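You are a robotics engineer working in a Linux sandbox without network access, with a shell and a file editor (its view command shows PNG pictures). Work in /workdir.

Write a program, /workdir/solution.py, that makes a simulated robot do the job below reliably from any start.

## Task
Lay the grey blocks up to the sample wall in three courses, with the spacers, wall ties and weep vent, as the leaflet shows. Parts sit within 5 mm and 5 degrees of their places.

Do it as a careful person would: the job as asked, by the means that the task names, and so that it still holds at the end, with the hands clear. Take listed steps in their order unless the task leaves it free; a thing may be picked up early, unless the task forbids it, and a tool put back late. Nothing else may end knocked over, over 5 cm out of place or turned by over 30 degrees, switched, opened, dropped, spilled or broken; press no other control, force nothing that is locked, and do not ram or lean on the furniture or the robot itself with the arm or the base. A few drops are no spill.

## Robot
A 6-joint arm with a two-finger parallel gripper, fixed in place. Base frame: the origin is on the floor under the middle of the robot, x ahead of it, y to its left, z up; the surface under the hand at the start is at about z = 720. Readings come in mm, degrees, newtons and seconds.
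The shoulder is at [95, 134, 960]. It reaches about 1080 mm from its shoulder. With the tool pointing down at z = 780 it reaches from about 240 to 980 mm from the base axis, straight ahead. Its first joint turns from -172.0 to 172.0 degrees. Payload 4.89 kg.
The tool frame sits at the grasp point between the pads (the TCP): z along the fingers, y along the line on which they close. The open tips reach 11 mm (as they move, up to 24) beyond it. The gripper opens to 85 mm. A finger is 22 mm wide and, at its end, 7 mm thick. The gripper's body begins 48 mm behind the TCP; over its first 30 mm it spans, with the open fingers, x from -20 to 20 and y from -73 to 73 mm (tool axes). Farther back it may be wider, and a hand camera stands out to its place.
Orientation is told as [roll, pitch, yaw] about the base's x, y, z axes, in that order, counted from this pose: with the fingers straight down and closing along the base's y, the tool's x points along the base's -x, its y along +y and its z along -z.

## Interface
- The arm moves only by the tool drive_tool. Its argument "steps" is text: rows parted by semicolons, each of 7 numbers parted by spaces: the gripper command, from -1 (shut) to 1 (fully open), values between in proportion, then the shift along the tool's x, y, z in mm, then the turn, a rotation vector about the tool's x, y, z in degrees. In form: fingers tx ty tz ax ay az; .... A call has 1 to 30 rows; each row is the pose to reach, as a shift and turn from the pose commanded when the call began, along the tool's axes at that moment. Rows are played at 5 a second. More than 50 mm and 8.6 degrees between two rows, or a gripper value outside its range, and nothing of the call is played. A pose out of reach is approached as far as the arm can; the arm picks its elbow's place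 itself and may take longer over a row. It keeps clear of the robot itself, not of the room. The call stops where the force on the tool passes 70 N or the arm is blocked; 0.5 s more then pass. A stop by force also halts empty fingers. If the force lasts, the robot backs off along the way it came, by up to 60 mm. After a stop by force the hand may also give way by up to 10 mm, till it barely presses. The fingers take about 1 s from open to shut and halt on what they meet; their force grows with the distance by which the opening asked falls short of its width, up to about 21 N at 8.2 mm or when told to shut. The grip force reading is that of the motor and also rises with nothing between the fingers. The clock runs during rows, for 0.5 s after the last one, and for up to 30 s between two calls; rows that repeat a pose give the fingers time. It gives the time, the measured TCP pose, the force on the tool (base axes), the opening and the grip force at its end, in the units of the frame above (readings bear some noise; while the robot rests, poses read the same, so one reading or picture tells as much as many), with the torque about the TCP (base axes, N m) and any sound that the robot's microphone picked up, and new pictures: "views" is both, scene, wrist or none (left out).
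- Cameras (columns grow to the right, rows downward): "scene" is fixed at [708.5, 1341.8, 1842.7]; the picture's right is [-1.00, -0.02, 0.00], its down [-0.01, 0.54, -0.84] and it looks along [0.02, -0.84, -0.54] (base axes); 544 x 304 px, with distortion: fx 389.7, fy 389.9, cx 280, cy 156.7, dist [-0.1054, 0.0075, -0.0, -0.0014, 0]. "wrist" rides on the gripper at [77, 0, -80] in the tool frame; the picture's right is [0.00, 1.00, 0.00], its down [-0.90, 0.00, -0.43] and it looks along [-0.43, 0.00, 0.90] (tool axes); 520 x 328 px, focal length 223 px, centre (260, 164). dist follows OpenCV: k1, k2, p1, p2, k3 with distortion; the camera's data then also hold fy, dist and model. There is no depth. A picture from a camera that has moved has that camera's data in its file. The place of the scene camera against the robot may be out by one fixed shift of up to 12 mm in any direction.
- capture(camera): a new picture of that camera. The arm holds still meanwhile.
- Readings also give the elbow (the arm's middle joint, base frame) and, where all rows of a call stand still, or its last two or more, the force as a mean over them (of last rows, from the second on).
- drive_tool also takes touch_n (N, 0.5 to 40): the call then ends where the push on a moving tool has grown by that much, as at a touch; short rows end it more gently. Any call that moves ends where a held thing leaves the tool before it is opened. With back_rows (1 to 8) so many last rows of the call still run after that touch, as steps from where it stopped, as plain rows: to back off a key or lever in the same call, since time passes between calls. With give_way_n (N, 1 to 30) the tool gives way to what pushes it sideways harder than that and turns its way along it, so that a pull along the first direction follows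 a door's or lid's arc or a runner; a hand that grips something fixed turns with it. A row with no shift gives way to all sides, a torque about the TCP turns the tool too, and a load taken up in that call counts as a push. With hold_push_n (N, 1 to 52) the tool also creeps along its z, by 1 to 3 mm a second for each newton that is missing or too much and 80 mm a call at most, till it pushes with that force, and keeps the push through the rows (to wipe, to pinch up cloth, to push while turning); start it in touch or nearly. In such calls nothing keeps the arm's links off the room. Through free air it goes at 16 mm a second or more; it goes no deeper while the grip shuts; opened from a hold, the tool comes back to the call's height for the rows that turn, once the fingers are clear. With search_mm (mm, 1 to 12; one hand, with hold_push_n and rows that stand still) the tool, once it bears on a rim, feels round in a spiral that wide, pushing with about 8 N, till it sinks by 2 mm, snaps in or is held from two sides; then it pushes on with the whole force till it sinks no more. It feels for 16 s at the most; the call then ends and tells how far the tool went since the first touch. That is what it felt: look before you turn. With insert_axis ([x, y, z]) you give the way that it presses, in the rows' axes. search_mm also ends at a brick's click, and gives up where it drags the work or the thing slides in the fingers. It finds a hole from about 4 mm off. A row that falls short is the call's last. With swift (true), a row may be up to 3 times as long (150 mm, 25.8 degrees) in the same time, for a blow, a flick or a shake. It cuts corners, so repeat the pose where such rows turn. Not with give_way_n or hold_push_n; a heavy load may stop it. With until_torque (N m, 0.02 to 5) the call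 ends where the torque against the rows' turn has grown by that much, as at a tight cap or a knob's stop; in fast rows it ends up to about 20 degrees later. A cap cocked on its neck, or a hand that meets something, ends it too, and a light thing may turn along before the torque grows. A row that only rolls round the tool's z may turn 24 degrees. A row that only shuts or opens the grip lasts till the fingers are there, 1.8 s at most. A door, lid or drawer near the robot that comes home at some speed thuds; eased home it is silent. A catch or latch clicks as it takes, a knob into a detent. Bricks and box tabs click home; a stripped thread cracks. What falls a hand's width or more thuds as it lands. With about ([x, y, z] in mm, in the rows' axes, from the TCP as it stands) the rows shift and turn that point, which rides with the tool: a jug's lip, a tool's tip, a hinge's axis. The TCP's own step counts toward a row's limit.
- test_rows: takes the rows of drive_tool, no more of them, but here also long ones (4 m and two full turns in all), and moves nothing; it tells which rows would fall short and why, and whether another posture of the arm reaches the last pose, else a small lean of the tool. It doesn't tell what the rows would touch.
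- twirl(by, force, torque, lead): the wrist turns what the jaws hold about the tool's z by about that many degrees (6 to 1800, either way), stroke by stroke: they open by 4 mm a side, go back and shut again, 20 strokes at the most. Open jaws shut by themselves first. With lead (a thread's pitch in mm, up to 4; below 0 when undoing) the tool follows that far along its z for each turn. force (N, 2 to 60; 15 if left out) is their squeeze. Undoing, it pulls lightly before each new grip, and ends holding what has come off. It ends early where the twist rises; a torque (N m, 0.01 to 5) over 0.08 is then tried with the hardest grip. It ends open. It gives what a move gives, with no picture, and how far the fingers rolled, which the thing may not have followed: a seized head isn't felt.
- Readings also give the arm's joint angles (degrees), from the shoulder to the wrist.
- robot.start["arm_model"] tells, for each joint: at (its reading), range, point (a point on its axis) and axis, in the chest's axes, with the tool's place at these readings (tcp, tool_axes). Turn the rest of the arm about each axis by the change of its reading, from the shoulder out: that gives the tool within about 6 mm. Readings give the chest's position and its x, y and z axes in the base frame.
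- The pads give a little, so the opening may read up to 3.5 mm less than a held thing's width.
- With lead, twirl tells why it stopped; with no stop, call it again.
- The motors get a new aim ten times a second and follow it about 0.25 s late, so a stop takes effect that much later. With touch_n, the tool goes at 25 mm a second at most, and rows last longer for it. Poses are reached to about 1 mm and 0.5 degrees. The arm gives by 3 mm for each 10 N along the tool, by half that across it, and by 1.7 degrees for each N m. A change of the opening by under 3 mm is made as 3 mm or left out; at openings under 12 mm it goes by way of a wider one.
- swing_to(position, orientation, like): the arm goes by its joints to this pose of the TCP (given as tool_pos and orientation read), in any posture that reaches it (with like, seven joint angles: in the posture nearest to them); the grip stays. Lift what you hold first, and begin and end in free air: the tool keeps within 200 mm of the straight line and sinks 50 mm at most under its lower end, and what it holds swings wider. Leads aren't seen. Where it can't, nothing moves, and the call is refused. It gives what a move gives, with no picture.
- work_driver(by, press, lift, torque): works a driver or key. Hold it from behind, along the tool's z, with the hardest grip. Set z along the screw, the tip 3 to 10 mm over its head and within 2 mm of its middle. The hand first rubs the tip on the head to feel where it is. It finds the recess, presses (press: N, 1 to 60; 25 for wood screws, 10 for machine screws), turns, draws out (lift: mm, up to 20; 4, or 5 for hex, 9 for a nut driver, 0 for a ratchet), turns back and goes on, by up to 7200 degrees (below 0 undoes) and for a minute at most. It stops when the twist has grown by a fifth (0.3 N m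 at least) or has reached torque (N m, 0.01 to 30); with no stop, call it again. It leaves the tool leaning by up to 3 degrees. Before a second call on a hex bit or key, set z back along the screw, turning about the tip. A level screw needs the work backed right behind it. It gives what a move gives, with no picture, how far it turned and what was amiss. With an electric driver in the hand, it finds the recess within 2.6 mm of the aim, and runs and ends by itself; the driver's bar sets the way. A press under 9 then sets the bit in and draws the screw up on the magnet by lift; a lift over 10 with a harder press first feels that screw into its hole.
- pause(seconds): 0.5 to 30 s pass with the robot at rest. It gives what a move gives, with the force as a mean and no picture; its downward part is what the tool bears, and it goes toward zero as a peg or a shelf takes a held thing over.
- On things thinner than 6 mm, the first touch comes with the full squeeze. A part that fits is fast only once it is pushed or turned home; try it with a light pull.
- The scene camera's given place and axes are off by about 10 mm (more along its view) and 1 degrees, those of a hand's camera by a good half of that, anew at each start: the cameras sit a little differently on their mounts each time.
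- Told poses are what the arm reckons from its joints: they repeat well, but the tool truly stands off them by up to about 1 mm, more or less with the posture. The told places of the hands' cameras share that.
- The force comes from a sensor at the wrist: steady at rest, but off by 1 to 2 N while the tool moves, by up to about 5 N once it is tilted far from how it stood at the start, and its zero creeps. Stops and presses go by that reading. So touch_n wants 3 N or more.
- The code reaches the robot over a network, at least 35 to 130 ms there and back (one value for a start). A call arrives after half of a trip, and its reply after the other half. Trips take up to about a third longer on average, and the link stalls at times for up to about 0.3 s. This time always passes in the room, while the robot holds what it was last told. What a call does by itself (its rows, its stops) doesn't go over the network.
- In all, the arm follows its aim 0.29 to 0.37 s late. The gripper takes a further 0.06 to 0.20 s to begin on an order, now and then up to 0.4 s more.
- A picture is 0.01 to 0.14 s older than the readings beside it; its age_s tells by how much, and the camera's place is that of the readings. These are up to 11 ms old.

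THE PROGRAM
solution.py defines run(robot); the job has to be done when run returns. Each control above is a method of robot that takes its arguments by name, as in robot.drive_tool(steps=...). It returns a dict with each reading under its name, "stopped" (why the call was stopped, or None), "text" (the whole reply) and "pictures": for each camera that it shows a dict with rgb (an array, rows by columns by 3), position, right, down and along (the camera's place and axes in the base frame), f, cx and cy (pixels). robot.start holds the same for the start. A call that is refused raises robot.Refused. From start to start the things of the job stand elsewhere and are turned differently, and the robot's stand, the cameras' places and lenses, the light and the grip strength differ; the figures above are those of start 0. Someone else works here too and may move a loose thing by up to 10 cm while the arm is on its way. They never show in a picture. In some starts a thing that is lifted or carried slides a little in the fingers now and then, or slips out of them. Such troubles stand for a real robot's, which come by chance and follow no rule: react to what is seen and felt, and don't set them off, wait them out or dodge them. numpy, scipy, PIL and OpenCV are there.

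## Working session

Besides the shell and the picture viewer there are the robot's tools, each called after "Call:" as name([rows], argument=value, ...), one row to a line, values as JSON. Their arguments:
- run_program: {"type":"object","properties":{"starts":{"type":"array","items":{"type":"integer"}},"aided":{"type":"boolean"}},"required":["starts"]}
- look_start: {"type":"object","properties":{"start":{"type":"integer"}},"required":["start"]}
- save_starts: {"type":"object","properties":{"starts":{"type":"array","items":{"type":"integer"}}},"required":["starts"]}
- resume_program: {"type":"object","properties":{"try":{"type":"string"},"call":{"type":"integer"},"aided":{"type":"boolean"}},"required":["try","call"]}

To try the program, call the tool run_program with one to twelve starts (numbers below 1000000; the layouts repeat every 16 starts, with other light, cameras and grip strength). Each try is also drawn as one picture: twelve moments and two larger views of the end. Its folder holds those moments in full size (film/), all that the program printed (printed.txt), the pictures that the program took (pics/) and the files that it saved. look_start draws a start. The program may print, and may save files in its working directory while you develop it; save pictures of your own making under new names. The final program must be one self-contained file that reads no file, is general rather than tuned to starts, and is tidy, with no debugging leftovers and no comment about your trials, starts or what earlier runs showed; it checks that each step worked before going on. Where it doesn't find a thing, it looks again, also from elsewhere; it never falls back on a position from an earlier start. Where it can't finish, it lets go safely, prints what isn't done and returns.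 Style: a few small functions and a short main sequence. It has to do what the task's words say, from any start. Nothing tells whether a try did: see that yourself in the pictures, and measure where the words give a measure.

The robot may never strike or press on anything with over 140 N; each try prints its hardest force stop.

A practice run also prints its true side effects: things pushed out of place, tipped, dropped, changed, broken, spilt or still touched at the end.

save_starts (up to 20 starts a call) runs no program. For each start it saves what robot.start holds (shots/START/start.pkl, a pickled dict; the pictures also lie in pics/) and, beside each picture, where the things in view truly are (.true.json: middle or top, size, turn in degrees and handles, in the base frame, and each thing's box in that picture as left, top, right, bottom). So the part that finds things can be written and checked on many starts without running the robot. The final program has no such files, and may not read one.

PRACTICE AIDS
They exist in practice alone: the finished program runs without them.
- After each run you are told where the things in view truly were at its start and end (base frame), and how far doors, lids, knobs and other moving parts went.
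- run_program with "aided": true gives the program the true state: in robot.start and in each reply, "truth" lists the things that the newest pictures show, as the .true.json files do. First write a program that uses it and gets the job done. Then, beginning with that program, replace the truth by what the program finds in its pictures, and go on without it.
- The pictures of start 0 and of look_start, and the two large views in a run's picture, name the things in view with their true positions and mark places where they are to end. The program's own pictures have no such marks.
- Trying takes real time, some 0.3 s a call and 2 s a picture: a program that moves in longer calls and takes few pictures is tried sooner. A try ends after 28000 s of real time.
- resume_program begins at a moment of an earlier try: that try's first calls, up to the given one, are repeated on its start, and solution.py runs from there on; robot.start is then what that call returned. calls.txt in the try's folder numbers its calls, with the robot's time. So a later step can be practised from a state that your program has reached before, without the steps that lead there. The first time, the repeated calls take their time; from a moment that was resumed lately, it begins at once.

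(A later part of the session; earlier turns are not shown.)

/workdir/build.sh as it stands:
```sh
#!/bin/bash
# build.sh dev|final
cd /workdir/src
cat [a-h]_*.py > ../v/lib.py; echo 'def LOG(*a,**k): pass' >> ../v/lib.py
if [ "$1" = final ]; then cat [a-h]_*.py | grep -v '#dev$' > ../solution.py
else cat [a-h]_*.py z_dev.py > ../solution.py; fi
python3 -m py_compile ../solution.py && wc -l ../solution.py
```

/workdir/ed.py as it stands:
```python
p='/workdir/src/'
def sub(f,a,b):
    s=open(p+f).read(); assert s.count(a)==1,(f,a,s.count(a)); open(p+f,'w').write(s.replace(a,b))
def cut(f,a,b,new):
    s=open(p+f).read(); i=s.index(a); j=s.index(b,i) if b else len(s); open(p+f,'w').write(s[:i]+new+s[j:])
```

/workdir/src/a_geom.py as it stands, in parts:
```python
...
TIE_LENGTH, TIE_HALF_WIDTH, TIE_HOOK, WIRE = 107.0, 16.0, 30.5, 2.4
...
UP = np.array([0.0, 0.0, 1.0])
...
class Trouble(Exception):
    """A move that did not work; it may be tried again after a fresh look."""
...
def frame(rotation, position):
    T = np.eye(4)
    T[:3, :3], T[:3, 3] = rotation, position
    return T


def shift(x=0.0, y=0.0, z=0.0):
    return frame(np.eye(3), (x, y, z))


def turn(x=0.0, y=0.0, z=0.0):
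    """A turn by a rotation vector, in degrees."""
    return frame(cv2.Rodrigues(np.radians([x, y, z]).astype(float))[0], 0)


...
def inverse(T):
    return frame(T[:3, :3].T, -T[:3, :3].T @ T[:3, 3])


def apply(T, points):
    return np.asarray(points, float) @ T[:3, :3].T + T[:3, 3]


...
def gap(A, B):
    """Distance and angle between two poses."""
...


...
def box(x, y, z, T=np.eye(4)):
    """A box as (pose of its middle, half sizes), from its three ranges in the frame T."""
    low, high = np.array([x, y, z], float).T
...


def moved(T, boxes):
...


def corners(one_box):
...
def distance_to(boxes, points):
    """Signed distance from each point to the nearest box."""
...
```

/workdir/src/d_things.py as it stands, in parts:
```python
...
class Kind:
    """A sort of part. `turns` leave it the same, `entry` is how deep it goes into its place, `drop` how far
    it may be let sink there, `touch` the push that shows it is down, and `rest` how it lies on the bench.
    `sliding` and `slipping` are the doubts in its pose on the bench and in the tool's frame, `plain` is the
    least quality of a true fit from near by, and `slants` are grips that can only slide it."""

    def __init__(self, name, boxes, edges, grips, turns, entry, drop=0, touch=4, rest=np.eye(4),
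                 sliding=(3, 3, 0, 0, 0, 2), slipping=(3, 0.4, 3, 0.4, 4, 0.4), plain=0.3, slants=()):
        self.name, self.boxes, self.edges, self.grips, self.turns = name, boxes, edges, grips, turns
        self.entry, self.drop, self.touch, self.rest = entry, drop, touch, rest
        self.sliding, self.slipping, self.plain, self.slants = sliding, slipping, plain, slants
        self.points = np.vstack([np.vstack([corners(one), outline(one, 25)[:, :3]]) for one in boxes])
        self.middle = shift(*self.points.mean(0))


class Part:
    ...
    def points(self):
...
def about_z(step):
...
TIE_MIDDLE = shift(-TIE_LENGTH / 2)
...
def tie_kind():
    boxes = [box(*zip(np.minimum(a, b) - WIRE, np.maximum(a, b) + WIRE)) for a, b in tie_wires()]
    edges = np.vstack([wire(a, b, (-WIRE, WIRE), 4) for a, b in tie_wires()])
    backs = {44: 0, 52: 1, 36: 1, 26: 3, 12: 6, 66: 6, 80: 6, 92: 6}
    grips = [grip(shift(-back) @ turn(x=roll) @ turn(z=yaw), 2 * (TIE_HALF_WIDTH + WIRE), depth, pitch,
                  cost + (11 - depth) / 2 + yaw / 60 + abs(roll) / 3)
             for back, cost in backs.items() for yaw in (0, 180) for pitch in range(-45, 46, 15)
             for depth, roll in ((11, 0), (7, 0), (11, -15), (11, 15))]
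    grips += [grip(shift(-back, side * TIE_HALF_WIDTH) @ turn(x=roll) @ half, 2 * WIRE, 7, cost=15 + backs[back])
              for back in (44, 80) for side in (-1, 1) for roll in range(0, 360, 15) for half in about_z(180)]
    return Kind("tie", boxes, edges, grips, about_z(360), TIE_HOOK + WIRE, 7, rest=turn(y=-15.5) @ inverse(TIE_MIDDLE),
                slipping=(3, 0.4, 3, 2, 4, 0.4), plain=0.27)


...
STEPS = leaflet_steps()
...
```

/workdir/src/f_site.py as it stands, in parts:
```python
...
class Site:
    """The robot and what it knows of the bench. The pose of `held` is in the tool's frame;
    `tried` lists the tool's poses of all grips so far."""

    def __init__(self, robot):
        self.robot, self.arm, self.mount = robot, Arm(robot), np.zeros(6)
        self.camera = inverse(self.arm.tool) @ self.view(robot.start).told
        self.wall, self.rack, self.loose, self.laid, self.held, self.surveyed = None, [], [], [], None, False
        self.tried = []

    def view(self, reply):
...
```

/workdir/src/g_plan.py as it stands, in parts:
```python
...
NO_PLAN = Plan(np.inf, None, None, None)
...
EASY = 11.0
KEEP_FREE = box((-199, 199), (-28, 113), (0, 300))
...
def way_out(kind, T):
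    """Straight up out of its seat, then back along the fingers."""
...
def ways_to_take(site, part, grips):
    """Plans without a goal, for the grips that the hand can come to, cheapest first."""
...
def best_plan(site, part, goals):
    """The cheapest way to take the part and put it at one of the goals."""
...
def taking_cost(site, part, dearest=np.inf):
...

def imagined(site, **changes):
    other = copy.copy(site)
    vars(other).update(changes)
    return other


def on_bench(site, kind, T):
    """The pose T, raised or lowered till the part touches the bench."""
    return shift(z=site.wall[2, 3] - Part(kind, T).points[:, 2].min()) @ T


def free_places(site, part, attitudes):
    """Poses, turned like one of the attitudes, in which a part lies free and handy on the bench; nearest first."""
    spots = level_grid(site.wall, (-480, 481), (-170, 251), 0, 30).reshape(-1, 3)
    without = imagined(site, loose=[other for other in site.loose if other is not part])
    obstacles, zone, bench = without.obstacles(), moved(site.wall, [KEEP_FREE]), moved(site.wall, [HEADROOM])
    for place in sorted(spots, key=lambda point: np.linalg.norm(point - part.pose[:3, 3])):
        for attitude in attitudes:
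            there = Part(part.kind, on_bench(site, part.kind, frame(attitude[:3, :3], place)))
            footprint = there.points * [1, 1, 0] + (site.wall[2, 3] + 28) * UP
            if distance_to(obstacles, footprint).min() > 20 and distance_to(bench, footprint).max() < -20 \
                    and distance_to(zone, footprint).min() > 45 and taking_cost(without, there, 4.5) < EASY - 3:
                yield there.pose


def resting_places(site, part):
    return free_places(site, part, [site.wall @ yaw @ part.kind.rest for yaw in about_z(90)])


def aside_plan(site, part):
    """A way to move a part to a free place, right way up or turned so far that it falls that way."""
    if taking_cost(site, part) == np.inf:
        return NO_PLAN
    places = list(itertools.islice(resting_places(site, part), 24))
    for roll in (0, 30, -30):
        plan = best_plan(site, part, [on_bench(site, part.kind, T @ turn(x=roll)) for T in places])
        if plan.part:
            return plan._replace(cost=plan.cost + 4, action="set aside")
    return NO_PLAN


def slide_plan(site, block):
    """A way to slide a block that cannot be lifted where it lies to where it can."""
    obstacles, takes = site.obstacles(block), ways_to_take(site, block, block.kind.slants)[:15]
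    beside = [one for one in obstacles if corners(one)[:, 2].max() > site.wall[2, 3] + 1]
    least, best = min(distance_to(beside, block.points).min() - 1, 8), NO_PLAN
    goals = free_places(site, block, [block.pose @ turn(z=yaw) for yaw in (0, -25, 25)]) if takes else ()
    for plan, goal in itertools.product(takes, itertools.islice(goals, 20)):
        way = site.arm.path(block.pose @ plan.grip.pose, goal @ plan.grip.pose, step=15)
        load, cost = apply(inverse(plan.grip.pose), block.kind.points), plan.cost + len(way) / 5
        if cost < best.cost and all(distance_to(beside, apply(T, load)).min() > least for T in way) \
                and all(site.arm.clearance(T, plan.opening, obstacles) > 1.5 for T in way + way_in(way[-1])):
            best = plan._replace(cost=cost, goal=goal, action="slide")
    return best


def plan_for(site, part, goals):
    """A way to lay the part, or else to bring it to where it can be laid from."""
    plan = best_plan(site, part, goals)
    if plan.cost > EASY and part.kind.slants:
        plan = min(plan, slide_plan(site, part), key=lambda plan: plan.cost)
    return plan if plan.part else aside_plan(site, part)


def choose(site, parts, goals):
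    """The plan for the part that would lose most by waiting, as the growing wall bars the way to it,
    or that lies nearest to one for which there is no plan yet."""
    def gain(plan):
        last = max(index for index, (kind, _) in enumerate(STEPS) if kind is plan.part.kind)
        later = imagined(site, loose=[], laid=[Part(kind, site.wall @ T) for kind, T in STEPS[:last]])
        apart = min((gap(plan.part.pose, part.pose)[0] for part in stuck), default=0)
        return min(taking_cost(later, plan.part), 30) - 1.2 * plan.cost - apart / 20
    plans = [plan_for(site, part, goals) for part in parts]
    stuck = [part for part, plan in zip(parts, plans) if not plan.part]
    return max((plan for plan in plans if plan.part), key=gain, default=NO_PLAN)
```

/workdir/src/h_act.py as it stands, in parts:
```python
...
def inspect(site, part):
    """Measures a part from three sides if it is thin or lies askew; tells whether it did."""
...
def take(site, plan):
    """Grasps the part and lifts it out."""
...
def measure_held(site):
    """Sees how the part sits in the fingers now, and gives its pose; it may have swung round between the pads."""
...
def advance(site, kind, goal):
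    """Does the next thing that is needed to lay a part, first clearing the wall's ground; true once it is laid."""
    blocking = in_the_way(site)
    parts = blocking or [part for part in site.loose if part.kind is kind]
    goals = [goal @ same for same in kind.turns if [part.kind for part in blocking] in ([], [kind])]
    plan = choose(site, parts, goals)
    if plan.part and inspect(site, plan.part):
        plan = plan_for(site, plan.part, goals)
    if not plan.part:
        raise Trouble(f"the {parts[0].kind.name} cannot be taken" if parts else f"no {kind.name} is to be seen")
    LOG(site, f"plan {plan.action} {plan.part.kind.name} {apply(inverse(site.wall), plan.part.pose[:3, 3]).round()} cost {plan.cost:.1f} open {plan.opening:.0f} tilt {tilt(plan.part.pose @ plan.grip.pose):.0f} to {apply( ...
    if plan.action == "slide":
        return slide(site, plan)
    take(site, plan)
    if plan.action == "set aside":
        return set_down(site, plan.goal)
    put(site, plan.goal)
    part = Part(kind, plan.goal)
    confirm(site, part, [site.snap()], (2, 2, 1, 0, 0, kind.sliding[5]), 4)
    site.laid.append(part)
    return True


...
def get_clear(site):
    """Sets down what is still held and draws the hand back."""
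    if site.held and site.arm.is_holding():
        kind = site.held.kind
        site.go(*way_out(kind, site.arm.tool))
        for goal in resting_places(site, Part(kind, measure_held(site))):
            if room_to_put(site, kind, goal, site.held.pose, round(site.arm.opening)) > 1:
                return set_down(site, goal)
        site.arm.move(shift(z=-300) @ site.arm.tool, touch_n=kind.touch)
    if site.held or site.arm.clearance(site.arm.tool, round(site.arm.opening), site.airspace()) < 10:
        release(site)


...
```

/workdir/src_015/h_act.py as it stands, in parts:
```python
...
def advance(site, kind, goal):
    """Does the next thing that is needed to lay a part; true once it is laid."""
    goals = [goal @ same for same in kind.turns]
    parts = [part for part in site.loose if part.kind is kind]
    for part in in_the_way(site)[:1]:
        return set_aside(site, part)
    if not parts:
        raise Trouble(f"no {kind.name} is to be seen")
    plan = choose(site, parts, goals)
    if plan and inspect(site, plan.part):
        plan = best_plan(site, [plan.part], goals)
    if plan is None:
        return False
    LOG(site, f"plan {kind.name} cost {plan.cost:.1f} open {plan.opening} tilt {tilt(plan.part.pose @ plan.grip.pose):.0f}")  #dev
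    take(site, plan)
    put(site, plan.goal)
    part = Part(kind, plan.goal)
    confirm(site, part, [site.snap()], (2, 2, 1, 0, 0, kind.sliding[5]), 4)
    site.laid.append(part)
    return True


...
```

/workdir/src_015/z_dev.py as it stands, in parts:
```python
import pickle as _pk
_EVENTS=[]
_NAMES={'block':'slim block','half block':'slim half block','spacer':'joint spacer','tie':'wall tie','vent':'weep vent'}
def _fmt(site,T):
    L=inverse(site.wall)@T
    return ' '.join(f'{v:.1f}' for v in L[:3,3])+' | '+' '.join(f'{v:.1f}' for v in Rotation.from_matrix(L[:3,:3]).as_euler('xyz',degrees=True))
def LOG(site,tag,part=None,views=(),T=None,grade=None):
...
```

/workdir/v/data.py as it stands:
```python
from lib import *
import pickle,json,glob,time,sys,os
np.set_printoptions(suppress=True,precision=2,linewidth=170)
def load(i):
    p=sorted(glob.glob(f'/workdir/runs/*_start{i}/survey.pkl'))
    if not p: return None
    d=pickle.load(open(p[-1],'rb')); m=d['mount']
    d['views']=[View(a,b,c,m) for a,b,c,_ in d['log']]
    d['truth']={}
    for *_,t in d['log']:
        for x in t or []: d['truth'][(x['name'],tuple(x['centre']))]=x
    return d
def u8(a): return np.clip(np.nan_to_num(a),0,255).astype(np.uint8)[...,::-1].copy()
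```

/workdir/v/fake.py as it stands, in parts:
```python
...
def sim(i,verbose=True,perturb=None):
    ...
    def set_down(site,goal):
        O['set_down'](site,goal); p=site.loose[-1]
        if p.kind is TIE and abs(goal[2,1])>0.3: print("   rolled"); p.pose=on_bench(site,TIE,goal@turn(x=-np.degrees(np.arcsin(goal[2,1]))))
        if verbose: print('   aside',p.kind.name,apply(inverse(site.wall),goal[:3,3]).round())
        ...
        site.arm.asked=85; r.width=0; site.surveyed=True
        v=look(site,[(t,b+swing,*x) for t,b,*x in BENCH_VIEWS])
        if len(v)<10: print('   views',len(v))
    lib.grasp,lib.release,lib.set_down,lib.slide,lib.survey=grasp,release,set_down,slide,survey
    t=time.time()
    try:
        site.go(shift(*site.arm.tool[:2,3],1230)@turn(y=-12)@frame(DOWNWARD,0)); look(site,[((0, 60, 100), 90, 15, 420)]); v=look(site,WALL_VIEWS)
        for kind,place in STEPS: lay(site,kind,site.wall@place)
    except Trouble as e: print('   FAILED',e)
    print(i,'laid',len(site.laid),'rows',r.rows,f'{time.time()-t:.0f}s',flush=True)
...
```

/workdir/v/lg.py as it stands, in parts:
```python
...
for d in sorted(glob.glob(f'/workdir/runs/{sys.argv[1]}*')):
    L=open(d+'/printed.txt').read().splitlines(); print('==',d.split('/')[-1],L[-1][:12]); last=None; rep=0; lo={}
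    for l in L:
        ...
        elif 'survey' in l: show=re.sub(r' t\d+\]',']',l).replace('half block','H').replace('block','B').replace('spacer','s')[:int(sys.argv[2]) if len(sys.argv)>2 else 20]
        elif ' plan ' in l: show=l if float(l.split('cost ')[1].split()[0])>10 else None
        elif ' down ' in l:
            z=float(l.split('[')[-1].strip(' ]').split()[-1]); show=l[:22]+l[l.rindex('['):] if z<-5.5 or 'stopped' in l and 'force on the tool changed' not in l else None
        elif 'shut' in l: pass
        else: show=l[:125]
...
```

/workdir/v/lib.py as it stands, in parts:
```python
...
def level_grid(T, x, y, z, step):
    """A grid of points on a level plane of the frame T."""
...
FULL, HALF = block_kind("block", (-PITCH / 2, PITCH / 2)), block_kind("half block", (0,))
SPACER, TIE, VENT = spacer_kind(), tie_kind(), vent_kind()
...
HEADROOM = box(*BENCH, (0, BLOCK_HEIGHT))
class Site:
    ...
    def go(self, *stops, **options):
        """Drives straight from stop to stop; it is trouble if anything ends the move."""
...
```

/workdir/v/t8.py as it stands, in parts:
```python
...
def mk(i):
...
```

View /workdir/v/a.png

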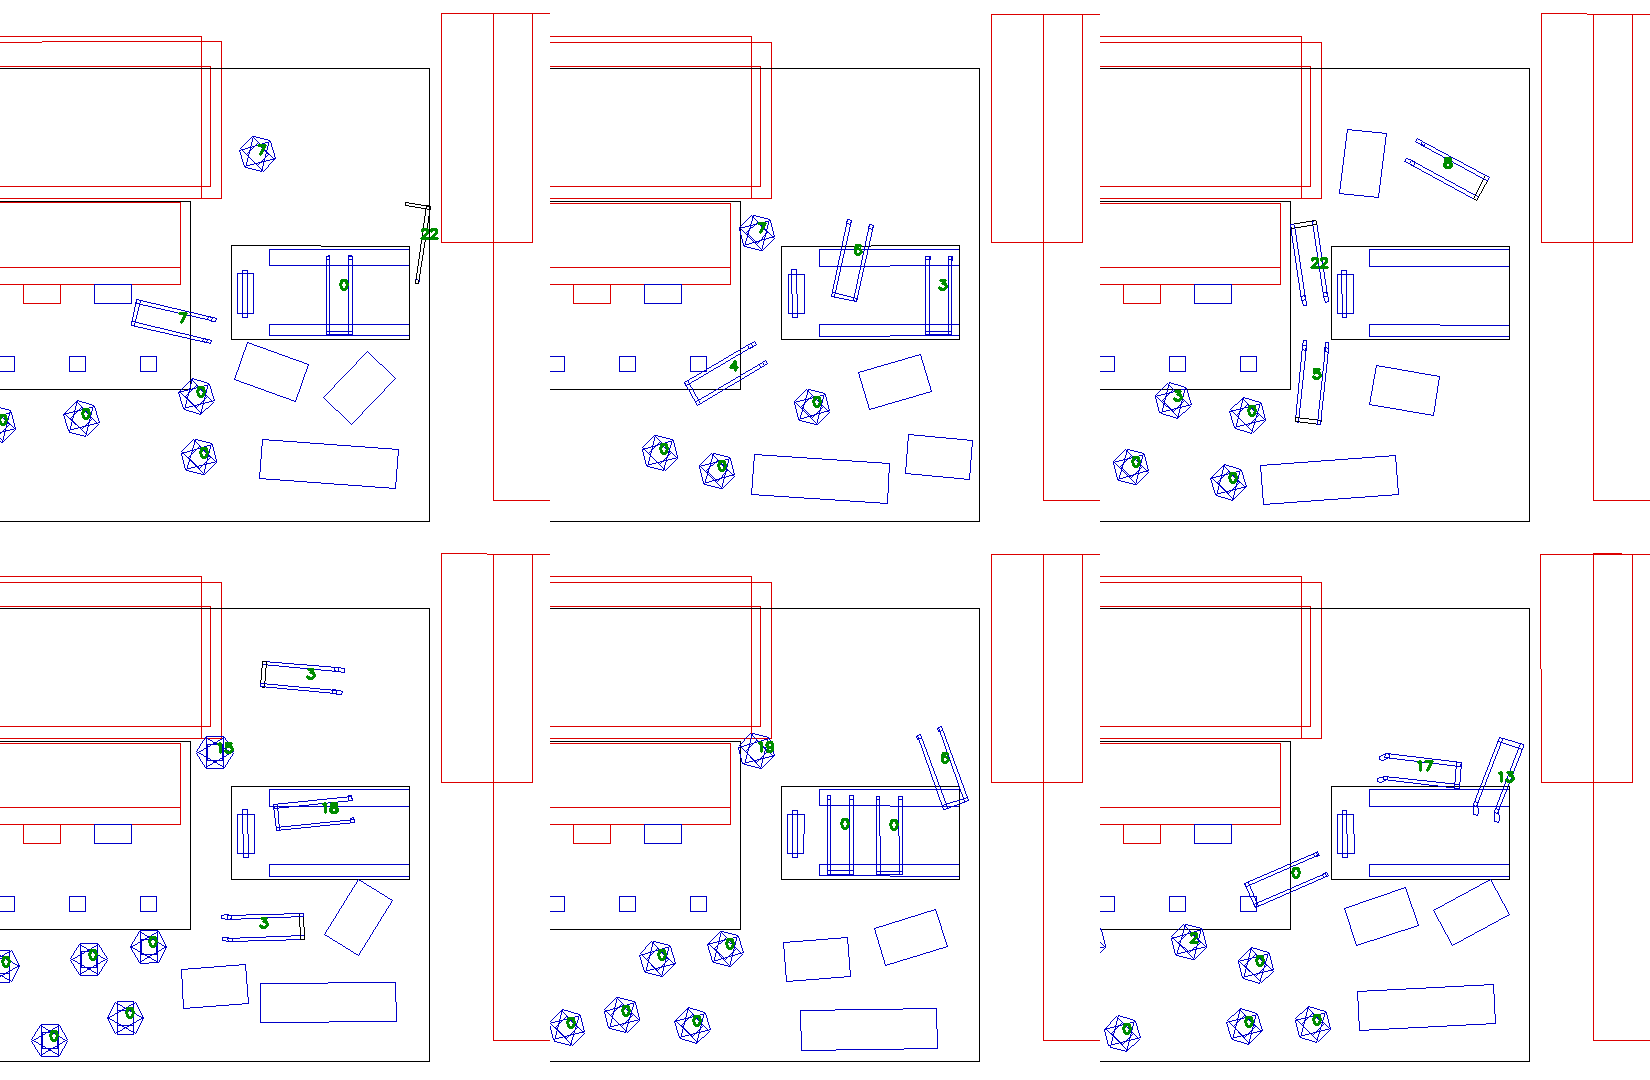

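```bash
cd /workdir && python3 - <<'E'
from ed import *
sub('d_things.py','''and `rest` how it lies on the bench.
''','''and `rests` how it may be set on the bench,
    best first. ''')
sub('d_things.py','touch=4, rest=np.eye(4),','touch=4, rests=(np.eye(4),),')
sub('d_things.py','self.touch, self.rest = entry, drop, touch, rest','self.touch, self.rests = entry, drop, touch, rests')
sub('d_things.py','''    return Kind("tie", boxes, edges, grips, about_z(360), TIE_HOOK + WIRE, 7, rest=turn(y=-15.5) @ inverse(TIE_MIDDLE),''',
'''    rests = [turn(y=-15.5) @ turn(x=roll) for roll in (0, 25, -25)] + [turn(x=90), turn(x=-90)]
    return Kind("tie", boxes, edges, grips, about_z(360), TIE_HOOK + WIRE, 7, rests=rests,''')
cut('g_plan.py','def imagined','def slide_plan','''def imagined(site, **changes):
    other = copy.copy(site)
    vars(other).update(changes)
    return other


def at_last_turn(site, kind, loose):
    """The site as it will be when the last part of a kind is to be laid."""
    last = max(index for index, (other, _) in enumerate(STEPS) if other is kind)
    return imagined(site, loose=loose, laid=[Part(other, site.wall @ T) for other, T in STEPS[:last]])


def on_bench(site, kind, T):
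    """The pose T, raised or lowered till the part touches the bench."""
    return shift(z=site.wall[2, 3] - Part(kind, T).points[:, 2].min()) @ T


def free_places(site, kind, attitudes, near, liking_room=0):
    """Poses, turned like one of the attitudes, in which a part would lie free on the bench and be easy to take.
    Those near a point come first, and with `liking_room` those with much room."""
    spots = level_grid(site.wall, (-480, 481), (-170, 251), 28, 30).reshape(-1, 3)
    obstacles, zone, bench = site.obstacles(), moved(site.wall, [KEEP_FREE]), moved(site.wall, [HEADROOM])
    room = np.minimum(distance_to([one for one in obstacles if is_raised(site, one)], spots), 90)
    easy = min(one.cost for one in kind.grips if (attitudes[0] @ one.pose)[2, 2] < -0.9) + 4.5
    for place in spots[np.argsort(np.linalg.norm(spots - near, axis=1) - liking_room * room)]:
        for attitude in attitudes:
            part = Part(kind, on_bench(site, kind, frame(attitude[:3, :3], place) @ inverse(kind.middle)))
            footprint = part.points * [1, 1, 0] + place[2] * UP
            if distance_to(obstacles, footprint).min() > 20 and distance_to(bench, footprint).max() < -20 \\
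                    and distance_to(zone, footprint).min() > 45 and taking_cost(site, part, easy) < easy + 3.5:
                yield part.pose


def is_raised(site, one_box):
    return corners(one_box)[:, 2].max() > site.wall[2, 3] + 1


def resting_places(site, part, rest):
    later = at_last_turn(site, part.kind, [other for other in site.loose if other is not part])
    attitudes = [site.wall @ yaw @ rest for yaw in about_z(90)]
    return itertools.islice(free_places(later, part.kind, attitudes, apply(site.wall, (0, -170, 0)), 10), 16)


def aside_plan(site, part):
    """A way to move a part to a free place, as nearly right way up as can be."""
    for rest in part.kind.rests if taking_cost(site, part) < np.inf else ():
        plan = best_plan(site, part, list(resting_places(site, part, rest)))
        if plan.part:
            return plan._replace(cost=plan.cost + 4, action="set aside")
    return NO_PLAN


''')
sub('g_plan.py','''    obstacles, takes = site.obstacles(block), ways_to_take(site, block, block.kind.slants)[:15]
    beside = [one for one in obstacles if corners(one)[:, 2].max() > site.wall[2, 3] + 1]
''','''    site = imagined(site, loose=[other for other in site.loose if other is not block])
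    obstacles, takes = site.obstacles(), ways_to_take(site, block, block.kind.slants)[:15]
    beside = [one for one in obstacles if is_raised(site, one)]
''')
sub('g_plan.py','''    goals = free_places(site, block, [block.pose @ turn(z=yaw) for yaw in (0, -25, 25)]) if takes else ()
    for plan, goal in itertools.product(takes, itertools.islice(goals, 20)):''','''    goals = free_places(site, block.kind, [block.pose @ turn(z=yaw) for yaw in (0, -25, 25)], block.pose[:3, 3])
    for plan, goal in itertools.product(takes, itertools.islice(goals, 20 if takes else 0)):''')
sub('g_plan.py','''        last = max(index for index, (kind, _) in enumerate(STEPS) if kind is plan.part.kind)
        later = imagined(site, loose=[], laid=[Part(kind, site.wall @ T) for kind, T in STEPS[:last]])
''','')
sub('g_plan.py','min(taking_cost(later, plan.part), 30)','min(taking_cost(at_last_turn(site, plan.part.kind, []), plan.part), 30)')
sub('h_act.py','resting_places(site, Part(kind, measure_held(site))):','(T for rest in kind.rests for T in resting_places(site, site.held, rest)):')
sub('h_act.py','''        site.go(*way_out(kind, site.arm.tool))
''','''        site.go(*way_out(kind, site.arm.tool))
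        measure_held(site)
''')
E
sed -i 's/if p.kind is TIE and abs(goal\[2,1\])>0.3:/if p.kind is TIE and 0.7>abs(goal[2,1])>0.3:/' v/fake.py
./build.sh dev; cd v; export OMP_NUM_THREADS=1 OPENBLAS_NUM_THREADS=1; (timeout 570 python3 fake.py 14 0 3 4 5 8 11 13 > o1.txt 2>&1 & timeout 570 python3 fake.py 10 2 6 7 15 1 9 > o2.txt 2>&1; wait); cat o1.txt o2.txt | uniq | grep -v "^   slide"
```

```text
1371 ../solution.py
   aside tie [-180.  -98.   32.]
   0 slide block at [-338.  212.    0.] cost 10.9 gripcost 7.5 open 85 tilt 18
looking again: the spacer cannot be taken
   FAILED the spacer could not be laid
14 laid 15 rows 2591 35s
   aside spacer [ 450. -170.    0.]
   1 slide block at [-377.  243.    0.] cost 15.5 gripcost 9.5 open 85 tilt 25
   7 lay tie at [248.  22.  33.] cost 12.9 gripcost 6.0 open 63 tilt 21
   8 lay tie at [394. 301.  32.] cost 13.4 gripcost 6.0 open 63 tilt 21
   10 slide half block at [315. 286.   0.] cost 13.8 gripcost 8.0 open 73 tilt 20
   16 lay tie at [246.  97.  33.] cost 23.0 gripcost 15.0 open 14 tilt 21
0 laid 19 rows 1729 38s
   aside spacer [ 120. -140.    0.]
   1 slide block at [-338.  270.    0.] cost 13.7 gripcost 9.0 open 85 tilt 31
3 laid 19 rows 1678 40s
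   1 slide block at [-361.  231.    0.] cost 21.6 gripcost 10.0 open 85 tilt 30
   16 lay tie at [526. 217.  33.] cost 12.5 gripcost 9.0 open 63 tilt 25
4 laid 19 rows 1700 31s
   aside spacer [-120. -170.    0.]
   aside spacer [ -90. -110.    0.]
   0 slide block at [-309.  232.    0.] cost 20.1 gripcost 8.0 open 73 tilt 20
5 laid 19 rows 1836 50s
   aside spacer [360. 250.   0.]
   1 slide block at [-318.  221.    0.] cost 13.8 gripcost 9.5 open 85 tilt 25
   15 lay spacer at [235. 218.   0.] cost 21.0 gripcost 8.8 open 76 tilt 44
8 laid 19 rows 1778 36s
   1 slide block at [-368.  226.    0.] cost 13.4 gripcost 9.5 open 85 tilt 25
11 laid 19 rows 1607 36s
   aside spacer [ 180. -170.    0.]
   aside spacer [-120. -140.    0.]
13 laid 19 rows 1895 47s
   0 set aside tie at [237.  49.  33.] cost 10.7 gripcost 6.0 open 63 tilt 5
   aside tie [-108. -140.   32.]
   16 set aside tie at [552. 223.  20.] cost 27.3 gripcost 15.0 open 14 tilt 30
   aside tie [ 35. -95.  18.]
   16 lay tie at [ 35. -95.  18.] cost 21.4 gripcost 15.0 open 31 tilt 45
10 laid 19 rows 1961 53s
   aside tie [-108. -170.   32.]
   aside spacer [  60. -170.    0.]
   aside spacer [ -90. -110.    0.]
   8 lay tie at [349. 196.  34.] cost 17.3 gripcost 15.0 open 31 tilt 17
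   16 lay tie at [492. 138.  47.] cost 15.0 gripcost 7.0 open 63 tilt 11
   18 lay block at [-386.  217.    0.] cost 10.2 gripcost 6.0 open 82 tilt 30
2 laid 19 rows 1989 55s
   15 lay spacer at [247. 216.   0.] cost 15.0 gripcost 8.8 open 76 tilt 44
   16 lay tie at [442. 134.  36.] cost 18.2 gripcost 15.0 open 21 tilt 4
6 laid 19 rows 1711 35s
   1 slide block at [-438.  261.    0.] cost 16.0 gripcost 7.0 open 65 tilt 30
7 laid 19 rows 1771 37s
   aside spacer [-180. -170.    0.]
   aside spacer [ 240. -170.    0.]
   0 slide block at [-319.  226.    0.] cost 12.7 gripcost 7.5 open 85 tilt 18
   1 slide block at [-485.  135.    0.] cost 10.9 gripcost 7.5 open 85 tilt 18
15 laid 19 rows 1891 48s
   aside spacer [  90. -170.    0.]
   8 lay tie at [453.  94.  35.] cost 11.6 gripcost 8.0 open 46 tilt 0
   9 lay block at [-343.  164.    0.] cost 10.1 gripcost 6.0 open 82 tilt 30
1 laid 19 rows 1679 40s
   aside spacer [   0. -110.    0.]
   16 lay tie at [325. 162.  39.] cost 16.7 gripcost 11.0 open 53 tilt 12
9 laid 19 rows 1755 43s
```

```bash
cd /workdir/v && cat > t9.py <<'E'
from t8 import *
for i in sorted(P):
    site=mk(i); W=inverse(site.wall)
    for p in site.loose:
        if p.kind in (FULL,VENT): continue
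        st=[n for n,(k,_) in enumerate(STEPS) if k is p.kind]; out=[]
        for n in (0,st[0],st[-1]):
            later={k for k,_ in STEPS[n:]}
            s=imagined(site,loose=[q for q in site.loose if q.kind is not p.kind and q.kind in later],laid=[Part(k,site.wall@T) for k,T in STEPS[:n]])
            g=[site.wall@STEPS[n or st[0]][1]@t for t in p.kind.turns]
            out.append((round(float(taking_cost(s,p)),1),round(float(best_plan(s,p,g).cost),1) if n else None))
        if max(o[1] or 0 for o in out)>12: print(i,p.kind.name,(W@p.pose)[:2,3].round(),out)
E
python3 t9.py
```

```text
0 half block [315. 286.] [(inf, None), (inf, inf), (inf, inf)]
0 spacer [ 45. -52.] [(3.4, None), (inf, inf), (inf, inf)]
0 tie [394. 301.] [(8.5, None), (8.5, 14.2), (8.5, 10.0)]
0 tie [246.  97.] [(22.3, None), (18.9, 23.5), (18.9, 23.5)]
0 tie [248.  22.] [(5.1, None), (13.1, 14.7), (14.9, 16.7)]
1 spacer [ 19. -52.] [(3.8, None), (inf, inf), (inf, inf)]
2 tie [349. 196.] [(17.4, None), (17.4, 18.4), (17.4, 18.4)]
2 tie [254.  56.] [(0.3, None), (inf, inf), (inf, inf)]
2 tie [492. 138.] [(13.1, None), (13.1, 16.2), (13.1, 15.0)]
4 tie [526. 217.] [(11.9, None), (11.9, 13.0), (11.9, 13.0)]
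5 spacer [169. -50.] [(4.2, None), (inf, inf), (inf, inf)]
5 spacer [-37. -53.] [(3.3, None), (inf, inf), (inf, inf)]
6 spacer [247. 216.] [(15.1, None), (13.2, 14.9), (13.2, 15.0)]
6 tie [442. 134.] [(17.9, None), (17.9, 18.2), (17.9, 18.2)]
8 spacer [235. 218.] [(19.1, None), (19.1, 21.1), (19.1, 21.0)]
8 spacer [-118.  -50.] [(4.2, None), (inf, inf), (inf, inf)]
9 tie [325. 162.] [(4.3, None), (4.3, 5.2), (4.3, 16.7)]
10 tie [552. 223.] [(22.1, None), (22.1, inf), (22.1, inf)]
10 tie [237.  49.] [(6.5, None), (12.9, inf), (16.2, inf)]
13 spacer [-129.  -49.] [(4.2, None), (inf, inf), (inf, inf)]
14 tie [234.  12.] [(4.2, None), (inf, inf), (inf, inf)]
15 spacer [ 59. -52.] [(3.5, None), (inf, inf), (inf, inf)]
15 spacer [-110.  -50.] [(4.2, None), (inf, inf), (inf, inf)]
```

```bash
cd /workdir/v && sed -i "s/except Trouble as e: print('   FAILED',e)/except Trouble as e: print('   FAILED',e,[(p.kind.name,apply(inverse(site.wall),p.pose[:3,3]).round().tolist(),taking_cost(site,p)) for p in site.loose]); pickle.dump(dict(loose=[(p.kind.name,p.pose) for p in site.loose]),open('fail.pkl','wb'))/" fake.py && python3 fake.py 14 | uniq
```

```text
   aside tie [-180.  -98.   32.]
   0 slide block at [-338.  212.    0.] cost 10.9 gripcost 7.5 open 85 tilt 18
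   slide 0 block [-338.  212.] 8 -> [-390.  160.] -17 roll 10 x 5
looking again: the spacer cannot be taken
   FAILED the spacer could not be laid [('block', [-397.0, 68.0, 0.0], np.float64(3.0952448844909717)), ('block', [-390.0, 160.0, 0.0], np.float64(7.685423851013179)), ('spacer', [-248.0, 118.0, 0.0], inf), ('tie', [383.0, 200.0, 33.0], np.float64(6.2043438220145815))]
14 laid 15 rows 2591 37s
```

```bash
cd /workdir && python3 - <<'E'
from ed import *
sub('g_plan.py','def free_places(site, kind, attitudes, near, liking_room=0):','def free_places(site, kind, attitudes, near, liking_room):')
sub('g_plan.py','''    Those near a point come first, and with `liking_room` those with much room."""''','''    Those near a point come first and, the more so with `liking_room`, those with much room."""''')
sub('g_plan.py','for yaw in (0, -25, 25)], block.pose[:3, 3])','for yaw in (0, -25, 25)], block.pose[:3, 3], 1)')
cut('g_plan.py','def choose',None,'''def room_plan(site, part):
    """A way to move off the nearest neighbour that keeps a part from being taken."""
    near = sorted((other for other in site.loose if other is not part and other.kind is not VENT),
                  key=lambda other: distance_to(other.boxes, part.points).min())
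    plans = (plan_for(site, other, []) for other in near if distance_to(other.boxes, part.points).min() < 150)
    return next((plan for plan in plans if plan.part), NO_PLAN)


def choose(site, parts, goals):
    """The plan for the part that would lose most by waiting, as the growing wall bars the way to it,
    or that lies nearest to one for which there is no plan yet."""
    def gain(plan):
        later = at_last_turn(site, plan.part.kind, [part for part in site.loose if part.kind is not plan.part.kind])
        apart = min((gap(plan.part.pose, part.pose)[0] for part in stuck), default=0)
        return min(taking_cost(later, plan.part), 30) - 1.2 * plan.cost - apart / 20
    plans = [plan_for(site, part, goals) for part in parts]
    stuck = [part for part, plan in zip(parts, plans) if not plan.part]
    if len(stuck) == len(parts):
        return room_plan(site, parts[0])
    return max((plan for plan in plans if plan.part), key=gain)
''')
sub('h_act.py','''    goals = [goal @ same for same in kind.turns if [part.kind for part in blocking] in ([], [kind])]
    plan = choose(site, parts, goals)
    if plan.part and inspect(site, plan.part):
        plan = plan_for(site, plan.part, goals)
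    if not plan.part:
        raise Trouble(f"the {parts[0].kind.name} cannot be taken" if parts else f"no {kind.name} is to be seen")
''','''    if not parts:
        raise Trouble(f"no {kind.name} is to be seen")
    goals = [goal @ same for same in kind.turns if [part.kind for part in blocking] in ([], [kind])]
    plan = choose(site, parts, goals)
    if plan.part and inspect(site, plan.part):
        plan = plan_for(site, plan.part, goals if plan.part in parts else [])
    if not plan.part:
        raise Trouble(f"the {parts[0].kind.name} cannot be taken where it lies")
''')
sub('g_plan.py','''    plan = best_plan(site, part, goals)
    if plan.cost > EASY and part.kind.slants:
        plan = min(plan, slide_plan(site, part), key=lambda plan: plan.cost)
    return plan if plan.part else aside_plan(site, part)''','''    plan = best_plan(site, part, goals)
    if not plan.part:
        plan = aside_plan(site, part)
    if plan.cost > EASY and part.kind.slants:
        plan = min(plan, slide_plan(site, part), key=lambda plan: plan.cost)
    return plan''')
E
./build.sh dev; cd v; export OMP_NUM_THREADS=1 OPENBLAS_NUM_THREADS=1; (timeout 570 python3 fake.py 14 0 3 4 5 8 11 13 > o1.txt 2>&1 & timeout 570 python3 fake.py 10 2 6 7 15 1 9 > o2.txt 2>&1; wait); cat o1.txt o2.txt | uniq | grep -E "laid|FAIL|slide [0-9]|Error|line"
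```

```text
1386 ../solution.py
   slide 0 block [-338.  212.] 8 -> [-390.  160.] -17 roll 10 x 5
   slide 15 block [-390.  160.] -17 -> [-390.  160.] -17 roll 0 x 80
   slide 15 block [-390.  160.] -17 -> [-390.  160.] -17 roll 0 x 45
   slide 15 block [-390.  160.] -17 -> [-390.  160.] -17 roll 0 x 85
   slide 15 block [-390.  160.] -17 -> [-390.  160.] -17 roll 0 x 80
   slide 15 block [-390.  160.] -17 -> [-390.  160.] -17 roll 0 x 10
   slide 15 block [-390.  160.] -17 -> [-390.  160.] -17 roll 0 x 10
   slide 15 block [-390.  160.] -17 -> [-390.  160.] -17 roll 0 x 50
   slide 15 block [-390.  160.] -17 -> [-390.  160.] -17 roll 10 x 5
   slide 15 block [-390.  160.] -17 -> [-390.  160.] -17 roll -10 x 5
   FAILED the spacer could not be laid [('block', [-397.0, 68.0, 0.0], np.float64(3.0952448844909717)), ('block', [-390.0, 160.0, 0.0], np.float64(7.685423851013179)), ('spacer', [-248.0, 118.0, 0.0], inf), ('tie', [383.0, 200.0, 33.0], np.float64(6.2043438220145815))]
14 laid 15 rows 1948 53s
   slide 1 block [-377.  243.] 0 -> [-360.  190.] -25 roll 20 x 45
   slide 10 half block [315. 286.] 83 -> [330. 250.] 83 roll 20 x -15
0 laid 19 rows 1729 38s
   slide 1 block [-338.  270.] 117 -> [-300.  190.] 92 roll -10 x -89
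3 laid 19 rows 1678 43s
   slide 1 block [-361.  231.] 177 -> [-420.   40.] -158 roll 30 x -80
4 laid 19 rows 1700 31s
   slide 0 block [-309.  232.] 143 -> [-330.  190.] 168 roll 20 x -80
5 laid 19 rows 1836 53s
   slide 1 block [-318.  221.] 175 -> [-360.  130.] 175 roll 20 x -5
8 laid 19 rows 1778 38s
   slide 1 block [-368.  226.] 59 -> [-330.  190.] 84 roll 20 x -45
11 laid 19 rows 1607 38s
   slide 0 block [-351.  274.] 41 -> [-360.  250.] 66 roll 10 x -80
13 laid 19 rows 1895 47s
10 laid 19 rows 1961 54s
2 laid 19 rows 1989 56s
   slide 17 block [-393.  -43.] 0 -> [-390.  -20.] 0 roll 0 x -80
6 laid 19 rows 1711 36s
   slide 1 block [-298.  274.] 77 -> [-330.  220.] 77 roll 0 x -85
   slide 1 block [-438.  261.] 99 -> [-450.  130.] 99 roll 0 x -90
7 laid 19 rows 1771 38s
   slide 0 block [-319.  226.] 163 -> [-330.  190.] 138 roll 10 x -5
   slide 1 block [-485.  135.] 88 -> [-360.  130.] 63 roll 10 x -85
15 laid 19 rows 1891 51s
1 laid 19 rows 1679 43s
9 laid 19 rows 1755 44s
```

```bash
cd /workdir && python3 - <<'E'
from ed import *
sub('g_plan.py','obstacles, zone, bench = site.obstacles(), moved(site.wall, [KEEP_FREE]), moved(site.wall, [HEADROOM])','obstacles, zone, bench = site.obstacles(), moved(site.wall, [KEEP_FREE]) + site.spared, moved(site.wall, [HEADROOM])')
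sub('g_plan.py','''    near = sorted((other for other''','''    site = imagined(site, spared=[box((-90, 90), (-90, 90), (-90, 90), shift(*part.points.mean(0)))])
    near = sorted((other for other''')
sub('f_site.py','self.tried = []','self.tried, self.spared = [], []')
sub('f_site.py','''`tried` lists the tool's poses of all grips so far."""''','''`tried` lists the tool's poses of all grips so far, and `spared` boxes near which nothing may be left."""''')
E
./build.sh dev; cd v; python3 fake.py 14 | uniq
```

```text
1387 ../solution.py
   aside tie [-180.  -98.   32.]
   0 slide block at [-338.  212.    0.] cost 10.9 gripcost 7.5 open 85 tilt 18
   slide 0 block [-338.  212.] 8 -> [-390.  160.] -17 roll 10 x 5
   15 set aside block at [-390.  160.    0.] cost 12.5 gripcost 4.0 open 82 tilt 20
   aside block [ -60. -170.    0.]
   16 lay tie at [383. 200.  33.] cost 11.1 gripcost 8.0 open 63 tilt 2
14 laid 19 rows 1822 39s
```

```bash
cd /workdir && python3 - <<'E'
from ed import *
sub('z_dev.py','_EVENTS=[]','''_EVENTS=[]
_print=print
def print(*a):
    _print(*a,file=open('log.txt','a'))
    if str(a[0]).startswith('stopped'): _print(*a)''')
s=open('v/lg.py').read().replace("open(d+'/printed.txt')","open(d+'/log.txt')").replace("show=l if float(l.split('cost ')[1].split()[0])>10 else None","show=l if float(l.split('cost ')[1].split()[0])>12 or ' lay ' not in l else None").replace("elif 'shut' in l: pass","elif 'shut' in l: show=l if abs(float(l.split()[-1])-float(l.split()[-3])-1)>2.5 else None")
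open('v/lg.py','w').write(s)
E
./build.sh dev
```

```text
1391 ../solution.py
```

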